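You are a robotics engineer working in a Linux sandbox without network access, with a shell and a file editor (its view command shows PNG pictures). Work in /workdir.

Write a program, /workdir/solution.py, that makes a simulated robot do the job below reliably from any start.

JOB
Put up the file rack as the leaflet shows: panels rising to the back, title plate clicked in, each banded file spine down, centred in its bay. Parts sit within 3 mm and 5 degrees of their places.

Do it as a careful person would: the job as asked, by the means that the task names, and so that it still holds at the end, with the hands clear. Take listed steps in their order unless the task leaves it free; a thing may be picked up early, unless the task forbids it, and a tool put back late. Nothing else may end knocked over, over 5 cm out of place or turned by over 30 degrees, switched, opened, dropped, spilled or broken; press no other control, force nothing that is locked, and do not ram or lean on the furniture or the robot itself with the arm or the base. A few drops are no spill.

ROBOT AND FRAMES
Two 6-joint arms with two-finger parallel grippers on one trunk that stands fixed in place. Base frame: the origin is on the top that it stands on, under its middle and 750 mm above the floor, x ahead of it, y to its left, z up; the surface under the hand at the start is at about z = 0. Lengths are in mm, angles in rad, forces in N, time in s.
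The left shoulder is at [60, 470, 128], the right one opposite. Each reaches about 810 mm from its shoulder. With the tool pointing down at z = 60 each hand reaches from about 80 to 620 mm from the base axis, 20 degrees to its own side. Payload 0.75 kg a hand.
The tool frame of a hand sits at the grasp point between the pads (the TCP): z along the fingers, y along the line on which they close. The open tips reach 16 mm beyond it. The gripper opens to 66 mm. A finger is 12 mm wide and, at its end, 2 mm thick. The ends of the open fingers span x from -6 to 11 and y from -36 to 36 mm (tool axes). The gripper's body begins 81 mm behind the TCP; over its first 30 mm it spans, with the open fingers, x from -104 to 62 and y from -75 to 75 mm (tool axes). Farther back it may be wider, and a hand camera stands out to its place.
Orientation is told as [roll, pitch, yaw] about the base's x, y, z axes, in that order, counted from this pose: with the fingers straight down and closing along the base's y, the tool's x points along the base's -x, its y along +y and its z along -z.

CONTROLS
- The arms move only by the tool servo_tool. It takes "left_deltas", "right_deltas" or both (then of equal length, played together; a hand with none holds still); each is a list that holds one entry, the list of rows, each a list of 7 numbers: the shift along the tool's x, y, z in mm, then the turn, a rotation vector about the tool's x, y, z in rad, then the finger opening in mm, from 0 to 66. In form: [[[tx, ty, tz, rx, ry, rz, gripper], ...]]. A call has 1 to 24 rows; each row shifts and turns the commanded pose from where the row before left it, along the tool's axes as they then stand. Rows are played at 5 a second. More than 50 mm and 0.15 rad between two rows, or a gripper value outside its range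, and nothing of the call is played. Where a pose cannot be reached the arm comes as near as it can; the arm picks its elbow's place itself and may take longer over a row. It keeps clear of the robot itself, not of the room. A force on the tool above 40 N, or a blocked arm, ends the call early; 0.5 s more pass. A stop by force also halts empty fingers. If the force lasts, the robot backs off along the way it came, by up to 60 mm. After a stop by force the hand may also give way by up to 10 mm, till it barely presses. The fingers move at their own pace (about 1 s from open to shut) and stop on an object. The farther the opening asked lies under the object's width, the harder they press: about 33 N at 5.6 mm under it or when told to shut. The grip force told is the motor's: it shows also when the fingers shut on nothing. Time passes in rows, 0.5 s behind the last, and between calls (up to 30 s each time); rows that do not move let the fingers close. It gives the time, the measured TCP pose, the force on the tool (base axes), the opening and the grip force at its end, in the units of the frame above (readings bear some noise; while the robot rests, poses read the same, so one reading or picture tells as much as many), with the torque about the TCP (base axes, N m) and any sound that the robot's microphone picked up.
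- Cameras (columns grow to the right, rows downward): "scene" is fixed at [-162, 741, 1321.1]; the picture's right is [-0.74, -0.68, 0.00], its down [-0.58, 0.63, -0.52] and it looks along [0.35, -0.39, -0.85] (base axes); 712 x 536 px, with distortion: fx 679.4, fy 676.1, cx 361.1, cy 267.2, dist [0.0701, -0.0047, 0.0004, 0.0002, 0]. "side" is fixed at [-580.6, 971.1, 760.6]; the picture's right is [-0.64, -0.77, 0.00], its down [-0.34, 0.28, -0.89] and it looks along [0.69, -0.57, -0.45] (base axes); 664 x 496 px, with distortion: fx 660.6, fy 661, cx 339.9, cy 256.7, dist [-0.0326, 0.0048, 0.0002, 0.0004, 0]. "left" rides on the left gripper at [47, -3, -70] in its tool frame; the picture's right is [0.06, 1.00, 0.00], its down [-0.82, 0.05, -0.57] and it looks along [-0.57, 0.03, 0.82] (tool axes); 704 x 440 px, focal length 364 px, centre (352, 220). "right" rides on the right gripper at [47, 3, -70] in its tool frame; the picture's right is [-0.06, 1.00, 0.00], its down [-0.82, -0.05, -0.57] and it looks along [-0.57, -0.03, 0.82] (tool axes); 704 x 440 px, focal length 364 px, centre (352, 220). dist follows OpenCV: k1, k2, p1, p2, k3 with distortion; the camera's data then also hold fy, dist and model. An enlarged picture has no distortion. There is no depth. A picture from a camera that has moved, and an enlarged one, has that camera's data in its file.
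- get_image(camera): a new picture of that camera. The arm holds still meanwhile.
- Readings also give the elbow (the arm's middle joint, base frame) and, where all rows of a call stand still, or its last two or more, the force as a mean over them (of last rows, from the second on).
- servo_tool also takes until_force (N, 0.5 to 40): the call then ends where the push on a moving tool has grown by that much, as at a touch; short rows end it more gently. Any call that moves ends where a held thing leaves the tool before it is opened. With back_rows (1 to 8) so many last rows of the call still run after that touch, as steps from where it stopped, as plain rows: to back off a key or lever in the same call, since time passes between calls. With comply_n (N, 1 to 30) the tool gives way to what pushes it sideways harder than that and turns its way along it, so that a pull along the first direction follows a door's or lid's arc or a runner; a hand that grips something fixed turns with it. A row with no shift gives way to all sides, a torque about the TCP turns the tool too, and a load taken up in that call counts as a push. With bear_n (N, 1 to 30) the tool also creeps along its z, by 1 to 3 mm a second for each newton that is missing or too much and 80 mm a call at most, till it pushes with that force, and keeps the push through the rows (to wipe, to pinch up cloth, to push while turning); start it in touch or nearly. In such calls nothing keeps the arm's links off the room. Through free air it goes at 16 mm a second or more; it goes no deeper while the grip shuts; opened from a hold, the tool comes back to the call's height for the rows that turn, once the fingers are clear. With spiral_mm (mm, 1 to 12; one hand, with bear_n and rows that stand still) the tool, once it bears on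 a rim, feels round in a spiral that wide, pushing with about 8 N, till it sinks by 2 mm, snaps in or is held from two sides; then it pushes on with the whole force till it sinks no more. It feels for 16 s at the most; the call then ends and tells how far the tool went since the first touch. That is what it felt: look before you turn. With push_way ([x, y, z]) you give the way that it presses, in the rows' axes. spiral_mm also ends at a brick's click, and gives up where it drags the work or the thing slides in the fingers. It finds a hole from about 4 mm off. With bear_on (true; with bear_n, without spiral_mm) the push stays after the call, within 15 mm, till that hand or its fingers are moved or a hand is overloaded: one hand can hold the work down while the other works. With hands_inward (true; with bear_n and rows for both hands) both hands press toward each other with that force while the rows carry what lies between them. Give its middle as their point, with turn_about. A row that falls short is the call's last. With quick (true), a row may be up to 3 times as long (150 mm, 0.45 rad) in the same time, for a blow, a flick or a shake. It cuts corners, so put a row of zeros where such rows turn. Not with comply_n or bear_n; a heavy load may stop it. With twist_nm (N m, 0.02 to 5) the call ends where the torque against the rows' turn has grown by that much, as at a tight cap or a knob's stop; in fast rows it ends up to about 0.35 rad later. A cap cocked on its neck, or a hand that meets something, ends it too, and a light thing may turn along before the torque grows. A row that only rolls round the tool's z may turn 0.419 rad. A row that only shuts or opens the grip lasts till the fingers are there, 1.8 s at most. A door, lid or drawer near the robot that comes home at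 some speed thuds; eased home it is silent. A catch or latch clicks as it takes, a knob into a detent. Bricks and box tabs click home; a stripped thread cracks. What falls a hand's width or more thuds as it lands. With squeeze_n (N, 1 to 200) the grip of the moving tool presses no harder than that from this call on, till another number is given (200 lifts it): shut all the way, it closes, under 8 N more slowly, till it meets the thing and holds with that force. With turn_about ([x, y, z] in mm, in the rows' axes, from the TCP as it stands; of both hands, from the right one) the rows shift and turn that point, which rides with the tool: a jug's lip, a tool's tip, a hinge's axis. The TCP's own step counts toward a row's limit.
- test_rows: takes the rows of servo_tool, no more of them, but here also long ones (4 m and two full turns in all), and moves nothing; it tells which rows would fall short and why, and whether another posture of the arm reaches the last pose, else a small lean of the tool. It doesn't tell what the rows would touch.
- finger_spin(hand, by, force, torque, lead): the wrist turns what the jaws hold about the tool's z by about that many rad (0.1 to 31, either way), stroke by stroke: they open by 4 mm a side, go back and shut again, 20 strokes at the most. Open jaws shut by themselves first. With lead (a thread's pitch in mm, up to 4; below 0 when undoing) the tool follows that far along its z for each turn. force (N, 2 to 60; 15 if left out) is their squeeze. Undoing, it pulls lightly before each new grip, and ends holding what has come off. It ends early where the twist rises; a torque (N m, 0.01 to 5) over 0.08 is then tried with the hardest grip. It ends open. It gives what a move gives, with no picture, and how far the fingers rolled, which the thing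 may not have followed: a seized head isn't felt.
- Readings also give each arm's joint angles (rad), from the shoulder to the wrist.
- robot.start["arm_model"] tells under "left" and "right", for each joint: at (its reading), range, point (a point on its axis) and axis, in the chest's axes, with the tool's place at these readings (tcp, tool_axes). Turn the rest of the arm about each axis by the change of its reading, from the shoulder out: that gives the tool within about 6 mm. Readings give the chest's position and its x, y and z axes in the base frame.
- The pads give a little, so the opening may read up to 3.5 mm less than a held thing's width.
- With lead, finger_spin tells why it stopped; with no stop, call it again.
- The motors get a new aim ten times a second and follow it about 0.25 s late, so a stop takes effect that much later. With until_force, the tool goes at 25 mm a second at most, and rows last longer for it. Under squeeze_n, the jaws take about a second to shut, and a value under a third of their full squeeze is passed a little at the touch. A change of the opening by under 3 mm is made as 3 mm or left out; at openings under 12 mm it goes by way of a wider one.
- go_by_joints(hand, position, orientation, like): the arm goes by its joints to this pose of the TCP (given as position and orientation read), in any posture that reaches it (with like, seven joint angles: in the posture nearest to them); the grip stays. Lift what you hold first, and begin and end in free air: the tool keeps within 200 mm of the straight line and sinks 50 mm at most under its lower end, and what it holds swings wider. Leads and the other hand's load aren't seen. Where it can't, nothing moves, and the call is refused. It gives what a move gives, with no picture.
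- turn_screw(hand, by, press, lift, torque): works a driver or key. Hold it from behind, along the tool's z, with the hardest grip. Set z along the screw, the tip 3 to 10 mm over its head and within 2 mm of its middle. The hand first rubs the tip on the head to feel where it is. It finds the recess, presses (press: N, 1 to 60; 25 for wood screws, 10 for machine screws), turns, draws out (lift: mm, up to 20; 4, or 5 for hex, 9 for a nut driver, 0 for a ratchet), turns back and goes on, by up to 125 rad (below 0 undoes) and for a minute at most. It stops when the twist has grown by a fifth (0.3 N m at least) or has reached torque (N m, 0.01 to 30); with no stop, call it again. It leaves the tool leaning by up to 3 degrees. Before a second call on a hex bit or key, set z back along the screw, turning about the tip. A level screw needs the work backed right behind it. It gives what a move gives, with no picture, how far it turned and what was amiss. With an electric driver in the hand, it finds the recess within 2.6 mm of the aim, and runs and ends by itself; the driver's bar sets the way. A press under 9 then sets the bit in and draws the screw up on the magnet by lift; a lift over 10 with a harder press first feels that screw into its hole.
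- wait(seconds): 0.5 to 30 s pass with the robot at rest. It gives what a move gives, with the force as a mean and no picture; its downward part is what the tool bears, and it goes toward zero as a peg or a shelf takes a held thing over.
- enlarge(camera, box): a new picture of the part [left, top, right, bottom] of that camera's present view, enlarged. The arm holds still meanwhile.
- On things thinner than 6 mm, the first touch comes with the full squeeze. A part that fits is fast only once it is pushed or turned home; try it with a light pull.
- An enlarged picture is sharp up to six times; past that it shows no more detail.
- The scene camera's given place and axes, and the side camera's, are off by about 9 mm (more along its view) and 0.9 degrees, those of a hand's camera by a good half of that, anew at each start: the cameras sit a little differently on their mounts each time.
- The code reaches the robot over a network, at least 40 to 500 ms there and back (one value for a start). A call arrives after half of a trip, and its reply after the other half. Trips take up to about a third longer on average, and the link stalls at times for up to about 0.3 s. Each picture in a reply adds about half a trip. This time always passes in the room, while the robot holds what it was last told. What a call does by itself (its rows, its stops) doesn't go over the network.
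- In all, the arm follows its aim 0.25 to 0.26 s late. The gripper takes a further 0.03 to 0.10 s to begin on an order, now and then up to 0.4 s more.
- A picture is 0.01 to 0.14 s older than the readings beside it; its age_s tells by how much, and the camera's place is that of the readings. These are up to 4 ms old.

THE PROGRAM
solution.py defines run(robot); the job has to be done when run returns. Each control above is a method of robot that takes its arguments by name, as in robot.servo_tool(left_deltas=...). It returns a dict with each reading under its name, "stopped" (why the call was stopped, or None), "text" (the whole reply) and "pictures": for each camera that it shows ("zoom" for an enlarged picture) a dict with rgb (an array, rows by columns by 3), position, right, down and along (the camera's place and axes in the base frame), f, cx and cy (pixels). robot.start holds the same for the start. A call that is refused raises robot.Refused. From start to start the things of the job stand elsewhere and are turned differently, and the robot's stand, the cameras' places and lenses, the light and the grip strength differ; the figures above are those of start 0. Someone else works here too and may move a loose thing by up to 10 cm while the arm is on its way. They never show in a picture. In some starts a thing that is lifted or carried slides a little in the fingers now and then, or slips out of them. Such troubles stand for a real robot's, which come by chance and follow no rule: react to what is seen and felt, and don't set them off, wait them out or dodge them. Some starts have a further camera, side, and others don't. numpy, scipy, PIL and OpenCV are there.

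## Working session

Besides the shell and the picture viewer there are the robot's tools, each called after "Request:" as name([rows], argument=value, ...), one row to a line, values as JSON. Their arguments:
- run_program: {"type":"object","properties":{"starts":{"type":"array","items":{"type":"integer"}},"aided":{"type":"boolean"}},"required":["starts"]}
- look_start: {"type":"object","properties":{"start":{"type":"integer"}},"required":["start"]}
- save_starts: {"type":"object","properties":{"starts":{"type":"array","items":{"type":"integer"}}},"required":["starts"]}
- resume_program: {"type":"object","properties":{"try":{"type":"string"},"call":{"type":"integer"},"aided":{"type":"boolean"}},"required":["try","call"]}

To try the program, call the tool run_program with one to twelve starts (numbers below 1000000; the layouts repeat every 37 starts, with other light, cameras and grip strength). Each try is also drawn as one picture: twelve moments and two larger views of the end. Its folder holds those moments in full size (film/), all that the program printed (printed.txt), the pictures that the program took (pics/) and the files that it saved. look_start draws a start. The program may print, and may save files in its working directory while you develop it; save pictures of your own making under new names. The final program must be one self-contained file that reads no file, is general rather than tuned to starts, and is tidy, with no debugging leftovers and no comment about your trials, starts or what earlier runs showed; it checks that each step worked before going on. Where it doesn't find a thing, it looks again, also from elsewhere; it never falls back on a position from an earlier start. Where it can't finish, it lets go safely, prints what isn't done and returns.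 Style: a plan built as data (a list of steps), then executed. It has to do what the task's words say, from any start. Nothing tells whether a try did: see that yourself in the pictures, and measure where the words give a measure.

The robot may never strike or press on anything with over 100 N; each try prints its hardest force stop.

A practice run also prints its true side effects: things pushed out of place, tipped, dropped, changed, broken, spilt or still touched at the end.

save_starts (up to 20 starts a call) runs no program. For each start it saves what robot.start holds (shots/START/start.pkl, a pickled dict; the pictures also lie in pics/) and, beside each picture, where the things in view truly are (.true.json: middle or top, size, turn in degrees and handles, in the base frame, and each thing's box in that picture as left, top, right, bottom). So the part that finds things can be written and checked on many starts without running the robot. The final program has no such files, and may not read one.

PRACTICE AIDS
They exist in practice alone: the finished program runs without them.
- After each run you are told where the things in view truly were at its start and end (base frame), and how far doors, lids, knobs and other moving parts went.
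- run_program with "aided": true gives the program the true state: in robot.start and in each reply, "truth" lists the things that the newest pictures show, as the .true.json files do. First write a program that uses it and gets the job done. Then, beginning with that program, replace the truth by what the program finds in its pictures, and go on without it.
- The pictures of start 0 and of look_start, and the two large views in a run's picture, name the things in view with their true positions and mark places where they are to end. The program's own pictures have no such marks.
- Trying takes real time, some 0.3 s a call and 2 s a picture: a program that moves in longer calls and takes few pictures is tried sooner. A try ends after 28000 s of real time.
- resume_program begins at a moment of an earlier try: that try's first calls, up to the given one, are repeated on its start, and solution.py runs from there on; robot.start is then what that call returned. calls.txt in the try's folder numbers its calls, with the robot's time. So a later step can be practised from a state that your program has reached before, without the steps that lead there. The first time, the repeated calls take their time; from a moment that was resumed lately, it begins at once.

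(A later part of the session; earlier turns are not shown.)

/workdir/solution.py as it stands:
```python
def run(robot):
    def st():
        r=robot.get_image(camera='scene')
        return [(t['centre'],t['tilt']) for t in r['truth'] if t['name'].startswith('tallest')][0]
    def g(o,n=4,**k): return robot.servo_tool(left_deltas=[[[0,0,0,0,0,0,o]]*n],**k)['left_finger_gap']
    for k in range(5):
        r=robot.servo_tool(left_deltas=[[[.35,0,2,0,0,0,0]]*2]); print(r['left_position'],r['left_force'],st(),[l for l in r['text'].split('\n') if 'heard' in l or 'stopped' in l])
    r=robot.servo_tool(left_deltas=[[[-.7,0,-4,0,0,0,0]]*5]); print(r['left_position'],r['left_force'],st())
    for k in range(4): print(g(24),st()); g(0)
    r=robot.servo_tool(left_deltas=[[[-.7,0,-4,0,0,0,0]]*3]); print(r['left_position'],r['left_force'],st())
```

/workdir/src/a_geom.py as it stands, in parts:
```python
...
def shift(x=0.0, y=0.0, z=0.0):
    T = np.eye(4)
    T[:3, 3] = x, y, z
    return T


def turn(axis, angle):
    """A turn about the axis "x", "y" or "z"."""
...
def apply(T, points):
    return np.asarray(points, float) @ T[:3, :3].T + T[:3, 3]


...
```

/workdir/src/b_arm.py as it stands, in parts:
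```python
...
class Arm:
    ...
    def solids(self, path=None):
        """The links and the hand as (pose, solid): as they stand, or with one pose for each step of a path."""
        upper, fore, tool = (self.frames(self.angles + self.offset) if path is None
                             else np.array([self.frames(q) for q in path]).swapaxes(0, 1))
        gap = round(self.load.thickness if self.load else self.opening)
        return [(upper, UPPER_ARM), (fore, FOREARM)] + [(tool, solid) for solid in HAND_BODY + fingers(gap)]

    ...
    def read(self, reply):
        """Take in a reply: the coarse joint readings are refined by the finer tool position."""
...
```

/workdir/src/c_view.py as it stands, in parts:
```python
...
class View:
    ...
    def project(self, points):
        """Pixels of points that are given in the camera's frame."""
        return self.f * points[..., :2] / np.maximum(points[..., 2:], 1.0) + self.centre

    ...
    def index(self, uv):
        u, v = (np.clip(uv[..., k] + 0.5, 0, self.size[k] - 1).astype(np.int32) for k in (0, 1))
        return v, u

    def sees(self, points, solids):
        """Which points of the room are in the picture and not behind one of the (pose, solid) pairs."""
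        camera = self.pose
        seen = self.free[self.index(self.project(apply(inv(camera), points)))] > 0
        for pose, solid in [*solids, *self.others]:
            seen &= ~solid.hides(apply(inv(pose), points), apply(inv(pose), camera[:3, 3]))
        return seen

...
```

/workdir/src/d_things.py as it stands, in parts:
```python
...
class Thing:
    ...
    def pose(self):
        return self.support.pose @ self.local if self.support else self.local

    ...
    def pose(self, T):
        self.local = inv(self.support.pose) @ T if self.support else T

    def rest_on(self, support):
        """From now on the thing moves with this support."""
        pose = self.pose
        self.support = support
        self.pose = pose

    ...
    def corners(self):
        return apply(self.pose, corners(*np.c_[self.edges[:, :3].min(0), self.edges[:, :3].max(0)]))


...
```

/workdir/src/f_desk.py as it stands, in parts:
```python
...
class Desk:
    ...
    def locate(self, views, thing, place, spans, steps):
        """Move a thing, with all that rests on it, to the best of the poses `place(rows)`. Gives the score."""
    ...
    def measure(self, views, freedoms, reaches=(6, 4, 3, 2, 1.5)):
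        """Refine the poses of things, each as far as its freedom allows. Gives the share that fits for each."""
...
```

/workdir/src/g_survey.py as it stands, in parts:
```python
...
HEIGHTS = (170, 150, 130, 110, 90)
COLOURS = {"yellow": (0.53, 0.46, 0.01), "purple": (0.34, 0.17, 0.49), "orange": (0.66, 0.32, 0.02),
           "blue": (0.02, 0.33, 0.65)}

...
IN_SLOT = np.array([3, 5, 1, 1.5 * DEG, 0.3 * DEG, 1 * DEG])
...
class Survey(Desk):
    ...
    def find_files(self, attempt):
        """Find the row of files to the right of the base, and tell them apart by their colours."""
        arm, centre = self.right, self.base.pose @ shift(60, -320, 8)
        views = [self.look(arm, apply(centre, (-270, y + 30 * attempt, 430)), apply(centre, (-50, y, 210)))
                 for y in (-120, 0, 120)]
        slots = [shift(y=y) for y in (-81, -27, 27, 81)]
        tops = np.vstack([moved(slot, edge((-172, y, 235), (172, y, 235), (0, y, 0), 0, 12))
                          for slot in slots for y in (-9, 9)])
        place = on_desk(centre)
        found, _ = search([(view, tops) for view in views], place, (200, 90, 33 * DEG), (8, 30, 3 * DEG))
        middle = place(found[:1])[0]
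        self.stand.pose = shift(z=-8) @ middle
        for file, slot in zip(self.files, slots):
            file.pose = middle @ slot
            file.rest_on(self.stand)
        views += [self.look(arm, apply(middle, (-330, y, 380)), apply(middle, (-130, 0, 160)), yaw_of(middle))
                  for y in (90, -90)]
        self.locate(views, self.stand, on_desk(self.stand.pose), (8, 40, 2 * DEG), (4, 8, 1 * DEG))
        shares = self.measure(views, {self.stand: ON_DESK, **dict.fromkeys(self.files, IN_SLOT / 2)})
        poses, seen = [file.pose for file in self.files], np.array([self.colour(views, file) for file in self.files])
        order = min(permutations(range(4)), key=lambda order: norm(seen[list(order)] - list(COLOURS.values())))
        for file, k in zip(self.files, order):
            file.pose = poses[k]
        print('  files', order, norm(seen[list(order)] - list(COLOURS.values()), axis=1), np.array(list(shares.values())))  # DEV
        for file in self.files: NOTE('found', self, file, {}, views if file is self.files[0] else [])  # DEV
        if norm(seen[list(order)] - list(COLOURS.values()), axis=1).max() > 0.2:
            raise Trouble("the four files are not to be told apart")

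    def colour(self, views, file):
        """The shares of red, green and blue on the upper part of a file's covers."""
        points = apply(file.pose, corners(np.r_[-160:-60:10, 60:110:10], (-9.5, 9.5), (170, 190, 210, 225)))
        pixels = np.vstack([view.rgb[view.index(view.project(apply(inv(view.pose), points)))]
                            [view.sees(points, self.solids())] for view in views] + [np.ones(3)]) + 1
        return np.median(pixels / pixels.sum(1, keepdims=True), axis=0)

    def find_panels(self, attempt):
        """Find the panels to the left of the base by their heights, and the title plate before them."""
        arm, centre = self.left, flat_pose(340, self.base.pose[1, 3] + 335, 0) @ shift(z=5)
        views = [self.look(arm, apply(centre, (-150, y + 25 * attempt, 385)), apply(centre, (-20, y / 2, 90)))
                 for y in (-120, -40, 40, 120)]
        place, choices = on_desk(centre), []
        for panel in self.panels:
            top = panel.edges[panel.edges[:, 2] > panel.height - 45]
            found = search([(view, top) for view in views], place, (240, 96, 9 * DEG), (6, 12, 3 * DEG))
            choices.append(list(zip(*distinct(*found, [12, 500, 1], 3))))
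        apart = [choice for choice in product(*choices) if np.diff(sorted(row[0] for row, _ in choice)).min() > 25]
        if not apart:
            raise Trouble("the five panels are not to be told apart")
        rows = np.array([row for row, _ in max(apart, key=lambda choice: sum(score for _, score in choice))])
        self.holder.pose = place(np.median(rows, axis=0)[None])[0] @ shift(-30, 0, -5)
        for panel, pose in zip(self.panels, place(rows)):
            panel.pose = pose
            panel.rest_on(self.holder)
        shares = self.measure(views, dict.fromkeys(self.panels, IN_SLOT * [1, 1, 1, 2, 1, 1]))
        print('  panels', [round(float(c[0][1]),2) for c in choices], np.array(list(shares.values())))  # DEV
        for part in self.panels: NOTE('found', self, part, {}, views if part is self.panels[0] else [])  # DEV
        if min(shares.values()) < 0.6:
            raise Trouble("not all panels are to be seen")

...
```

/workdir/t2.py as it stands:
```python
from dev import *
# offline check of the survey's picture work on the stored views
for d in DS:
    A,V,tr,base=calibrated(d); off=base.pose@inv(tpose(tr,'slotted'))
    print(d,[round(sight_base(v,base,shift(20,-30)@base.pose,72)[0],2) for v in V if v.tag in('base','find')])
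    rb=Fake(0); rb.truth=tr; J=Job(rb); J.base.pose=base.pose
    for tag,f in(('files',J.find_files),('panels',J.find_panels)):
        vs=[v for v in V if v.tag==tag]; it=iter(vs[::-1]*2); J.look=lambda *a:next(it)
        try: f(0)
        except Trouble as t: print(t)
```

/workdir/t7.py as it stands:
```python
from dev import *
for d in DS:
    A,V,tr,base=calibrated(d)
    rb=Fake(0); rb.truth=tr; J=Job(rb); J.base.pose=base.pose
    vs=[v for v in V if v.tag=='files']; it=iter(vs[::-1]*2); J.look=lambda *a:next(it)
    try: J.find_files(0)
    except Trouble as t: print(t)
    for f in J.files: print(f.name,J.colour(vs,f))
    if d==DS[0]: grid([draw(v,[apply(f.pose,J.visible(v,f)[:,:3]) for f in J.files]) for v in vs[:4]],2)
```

View /workdir/m.png

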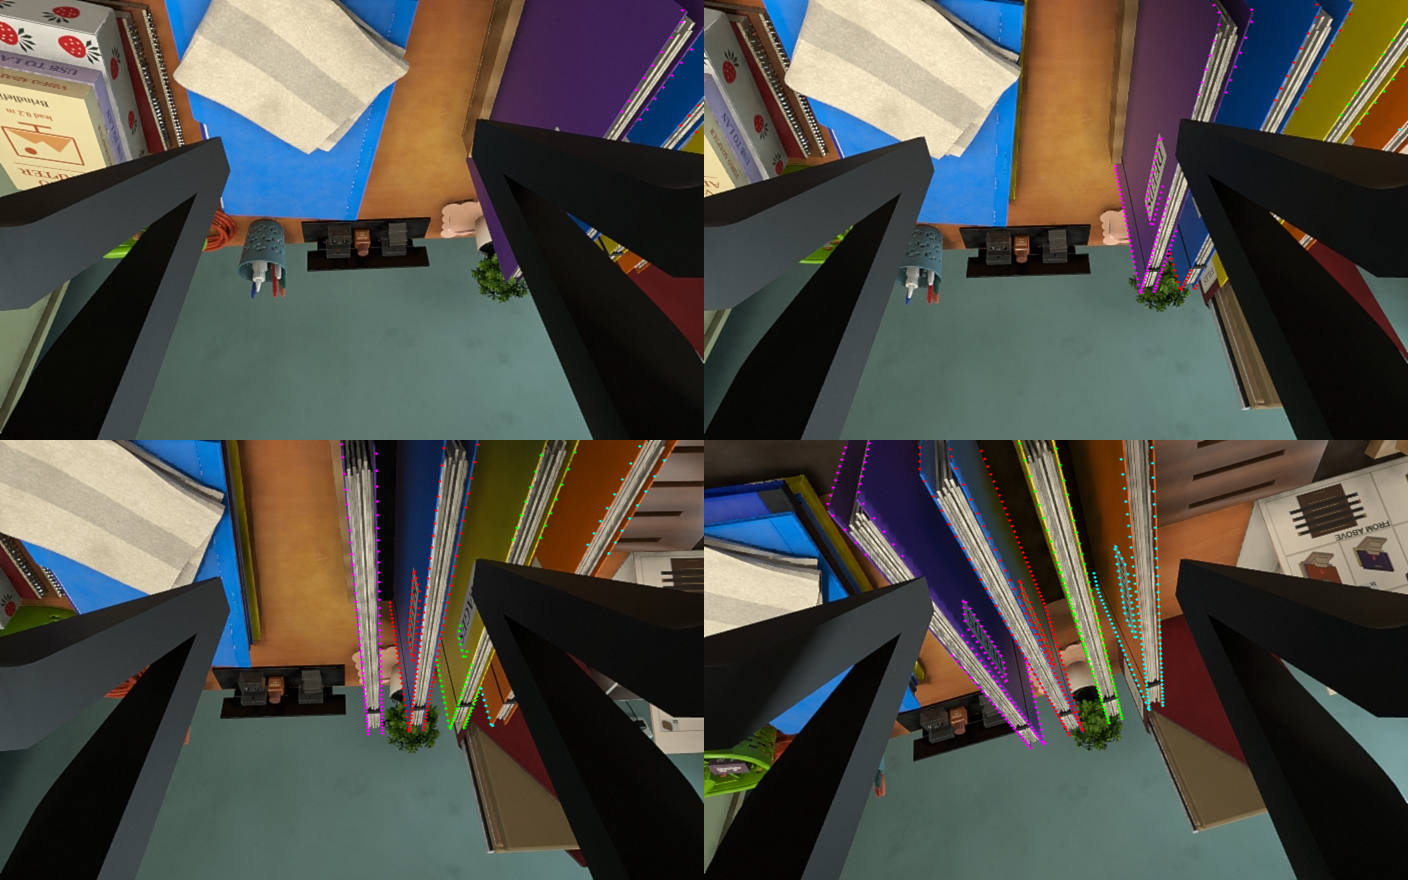

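```bash
cd /workdir && python - <<'EOF'
import re
p='src/g_survey.py'; s=open(p).read()
old=s[s.index('    def colour(self, views, file):'):s.index('    def find_panels(')]
new='''    def colour(self, views, file):
        """The shares of red, green and blue on the upper part of a file's covers, where they are richest."""
        points = apply(file.pose, corners(np.r_[-160:-60:10, 60:110:10], (-9.5, 9.5), (170, 190, 210, 225)))
        pixels = np.vstack([view.rgb[view.index(view.project(apply(inv(view.pose), points)))]
                            [view.sees(points, self.solids())] for view in views
                            if abs(apply(inv(file.pose), view.pose[:3, 3])[1]) > 45] + [np.ones(3)]) + 3
        shares = pixels / pixels.sum(1, keepdims=True)
        richness = np.ptp(shares, axis=1)
        return np.median(shares[richness >= np.median(richness)], axis=0)

'''
s=s.replace(old,new)
s=s.replace('''            panel.rest_on(self.holder)
        shares = self.measure(views, dict.fromkeys(self.panels, IN_SLOT * [1, 1, 1, 2, 1, 1]))''','''            panel.rest_on(self.holder)
        for panel in self.panels:
            self.locate(views, panel, swaying(panel.pose, panel.height), (14, 4), (2, 2))
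        shares = self.measure(views, dict.fromkeys(self.panels, IN_SLOT))''')
open(p,'w').write(s)
p='src/d_things.py'; s=open(p).read()
s+='''

def swaying(pose, height):
    """Poses for rows of (foot, top): an upright plate with its foot and its top so far to the side."""
    return lambda rows: pose @ np.array([shift(y=foot) @ turn("x", (foot - top) / height) for foot, top in rows])
'''
open(p,'w').write(s)
EOF
(python t7.py 2>&1 | grep -v found > o0.txt &) ; python t2.py | grep -v 'found .*file\|found yellow\|found purple\|found orange\|found blue'; cat o0.txt
```

```text
011_start20 [np.float64(0.99), np.float64(0.95), np.float64(0.94), np.float64(0.99), np.float64(0.99), np.float64(0.97), np.float64(0.99), np.float64(0.98), np.float64(0.95), np.float64(0.99), np.float64(0.98)]
  files (2, 0, 3, 1) [0.05 0.09 0.01 0.02] [0.   0.72 0.71 0.97 0.77]
  panels [0.39, 0.45, 0.48, 0.42, 0.53] [0.93 0.68 0.97 0.96 0.94]
  found 170 mm err [-1.6  0.   0.3] t4
  found 150 mm err [-2.5 -4.4  0.2] t0
  found 130 mm err [-1.2  0.1  0.1] t0
  found 110 mm err [-2.1  0.6  0.1] t0
  found 90 mm  err [-1.2  0.3 -0.1] t0
011_start26 [np.float64(0.93), np.float64(0.9), np.float64(0.95), np.float64(0.96), np.float64(0.99), np.float64(0.95), np.float64(0.99), np.float64(0.99), np.float64(0.99), np.float64(1.0), np.float64(1.0)]
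  files (2, 0, 3, 1) [0.15 0.15 0.02 0.14] [0.   0.79 0.79 0.88 0.84]
  panels [0.38, 0.39, 0.36, 0.45, 0.5] [0.93 0.9  0.97 0.95 0.95]
  found 170 mm err [ 1.2 -0.6  0.3] t4
  found 150 mm err [ 1.3 -0.   0.3] t0
  found 130 mm err [ 0.5 -0.2 -0.1] t0
  found 110 mm err [1.7 0.2 0.3] t0
  found 90 mm  err [ 0.9 -0.1 -0.2] t0
011_start32 [np.float64(1.0), np.float64(1.0), np.float64(0.99), np.float64(0.99), np.float64(0.96), np.float64(0.95), np.float64(0.99), np.float64(0.94), np.float64(0.99), np.float64(1.0), np.float64(0.97)]
  files (2, 0, 3, 1) [0.12 0.07 0.02 0.15] [0.   0.77 0.79 0.72 0.88]
  panels [0.42, 0.54, 0.51, 0.47, 0.59] [0.93 0.94 0.96 0.98 0.98]
  found 170 mm err [-0.9  0.8 -0.2] t4
  found 150 mm err [-1.2  1.4 -0.3] t0
  found 130 mm err [-0.3  0.8 -0. ] t0
  found 110 mm err [-1.5  1.4 -0.3] t0
  found 90 mm  err [-0.5  1.  -0.4] t0
011_start1 [np.float64(0.93), np.float64(0.99), np.float64(0.96), np.float64(0.95), np.float64(0.97), np.float64(0.96), np.float64(0.99), np.float64(0.98), np.float64(0.97), np.float64(0.99), np.float64(0.98)]
  files (2, 0, 3, 1) [0.05 0.18 0.01 0.18] [0.   0.78 0.76 0.84 0.78]
  panels [0.38, 0.41, 0.51, 0.48, 0.57] [0.94 0.94 0.95 0.97 0.97]
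  found 170 mm err [ 0.3 -0.1  0.1] t4
  found 150 mm err [0.3 0.5 0.3] t0
  found 130 mm err [0.3 0.  0.1] t0
  found 110 mm err [ 0.4  0.6 -0.1] t0
  found 90 mm  err [0.5 0.1 0. ] t0
011_start23 [np.float64(0.93), np.float64(0.92), np.float64(0.97), np.float64(0.97), np.float64(0.92), np.float64(0.96), np.float64(0.98), np.float64(0.93), np.float64(0.97), np.float64(0.98), np.float64(0.99)]
  files (2, 0, 3, 1) [0.01 0.12 0.01 0.02] [0.   0.78 0.87 0.84 0.85]
  panels [0.37, 0.42, 0.45, 0.45, 0.46] [0.93 0.92 0.93 0.9  0.94]
  found 170 mm err [-1.8 -0.   0.3] t4
  found 150 mm err [-1.8  0.5  0.7] t0
  found 130 mm err [-2.1  0.2  0.4] t0
  found 110 mm err [-1.3  0.6  0.4] t0
  found 90 mm  err [-1.8  0.4  0.4] t0
  files (2, 0, 3, 1) [0.05 0.09 0.01 0.02] [0.   0.72 0.71 0.97 0.77]
yellow file [0.5  0.45 0.05]
purple file [0.34 0.2  0.47]
orange file [0.68 0.3  0.02]
blue file [0.03 0.32 0.65]
  files (2, 0, 3, 1) [0.15 0.15 0.02 0.14] [0.   0.79 0.79 0.88 0.84]
yellow file [0.58 0.4  0.02]
purple file [0.23 0.19 0.58]
orange file [0.67 0.31 0.02]
blue file [0.11 0.31 0.59]
  files (2, 0, 3, 1) [0.12 0.07 0.02 0.15] [0.   0.77 0.79 0.72 0.88]
yellow file [0.59 0.38 0.01]
purple file [0.29 0.22 0.49]
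orange file [0.67 0.31 0.02]
blue file [0.11 0.31 0.59]
  files (2, 0, 3, 1) [0.05 0.18 0.01 0.18] [0.   0.78 0.76 0.84 0.78]
yellow file [0.5  0.46 0.05]
purple file [0.25 0.18 0.57]
orange file [0.66 0.31 0.03]
blue file [0.07 0.3  0.63]
  files (2, 0, 3, 1) [0.01 0.12 0.01 0.02] [0.   0.78 0.87 0.84 0.85]
yellow file [0.52 0.46 0.02]
purple file [0.25 0.21 0.52]
orange file [0.66 0.31 0.02]
blue file [0.03 0.32 0.65]
```

```bash
cd /workdir && python - <<'EOF'
p='src/g_survey.py'; s=open(p).read()
s=s.replace('''        for panel in self.panels:
            self.locate(views, panel, swaying(panel.pose, panel.height), (14, 4), (2, 2))
        shares = self.measure(views, dict.fromkeys(self.panels, IN_SLOT))''','''        for panel, share in self.measure(views, dict.fromkeys(self.panels, IN_SLOT)).items():
            if share < 0.82:
                self.locate(views, panel, swaying(panel.pose, panel.height), (14, 4), (2, 2))
        shares = self.measure(views, dict.fromkeys(self.panels, IN_SLOT))''')
s=s.replace('''COLOURS = {"yellow": (0.53, 0.46, 0.01), "purple": (0.34, 0.17, 0.49), "orange": (0.66, 0.32, 0.02),
           "blue": (0.02, 0.33, 0.65)}''','''COLOURS = {"yellow": (0.53, 0.44, 0.03), "purple": (0.29, 0.2, 0.51), "orange": (0.67, 0.31, 0.02),
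           "blue": (0.06, 0.32, 0.62)}''')
s=s.replace("axis=1).max() > 0.2:","axis=1).max() > 0.3:")
open(p,'w').write(s)
EOF
cat src/[a-x]*.py > solution.py; python t2.py | grep 'panels\|150\|170'
```

```text
  panels [0.39, 0.45, 0.48, 0.42, 0.53] [0.92 0.93 0.97 0.93 0.95]
  found 170 mm err [-1.5  0.2  0.6] t4
  found 150 mm err [-1.7  0.8  0.5] t0
  panels [0.38, 0.39, 0.36, 0.45, 0.5] [0.92 0.91 0.98 0.96 0.95]
  found 170 mm err [ 1.1 -0.5  0.5] t4
  found 150 mm err [1.3 0.  0.5] t0
  panels [0.42, 0.54, 0.51, 0.47, 0.59] [0.91 0.94 0.95 0.99 0.99]
  found 170 mm err [-0.8  0.9 -0.2] t4
  found 150 mm err [-1.1  1.5 -0.4] t0
  panels [0.38, 0.41, 0.51, 0.48, 0.57] [0.94 0.94 0.96 0.97 0.98]
  found 170 mm err [0.4 0.  0.4] t4
  found 150 mm err [0.5 0.6 0.5] t0
  panels [0.37, 0.42, 0.45, 0.45, 0.46] [0.93 0.92 0.93 0.91 0.93]
  found 170 mm err [-1.9 -0.2  0.5] t4
  found 150 mm err [-1.8  0.3  1. ] t0
```

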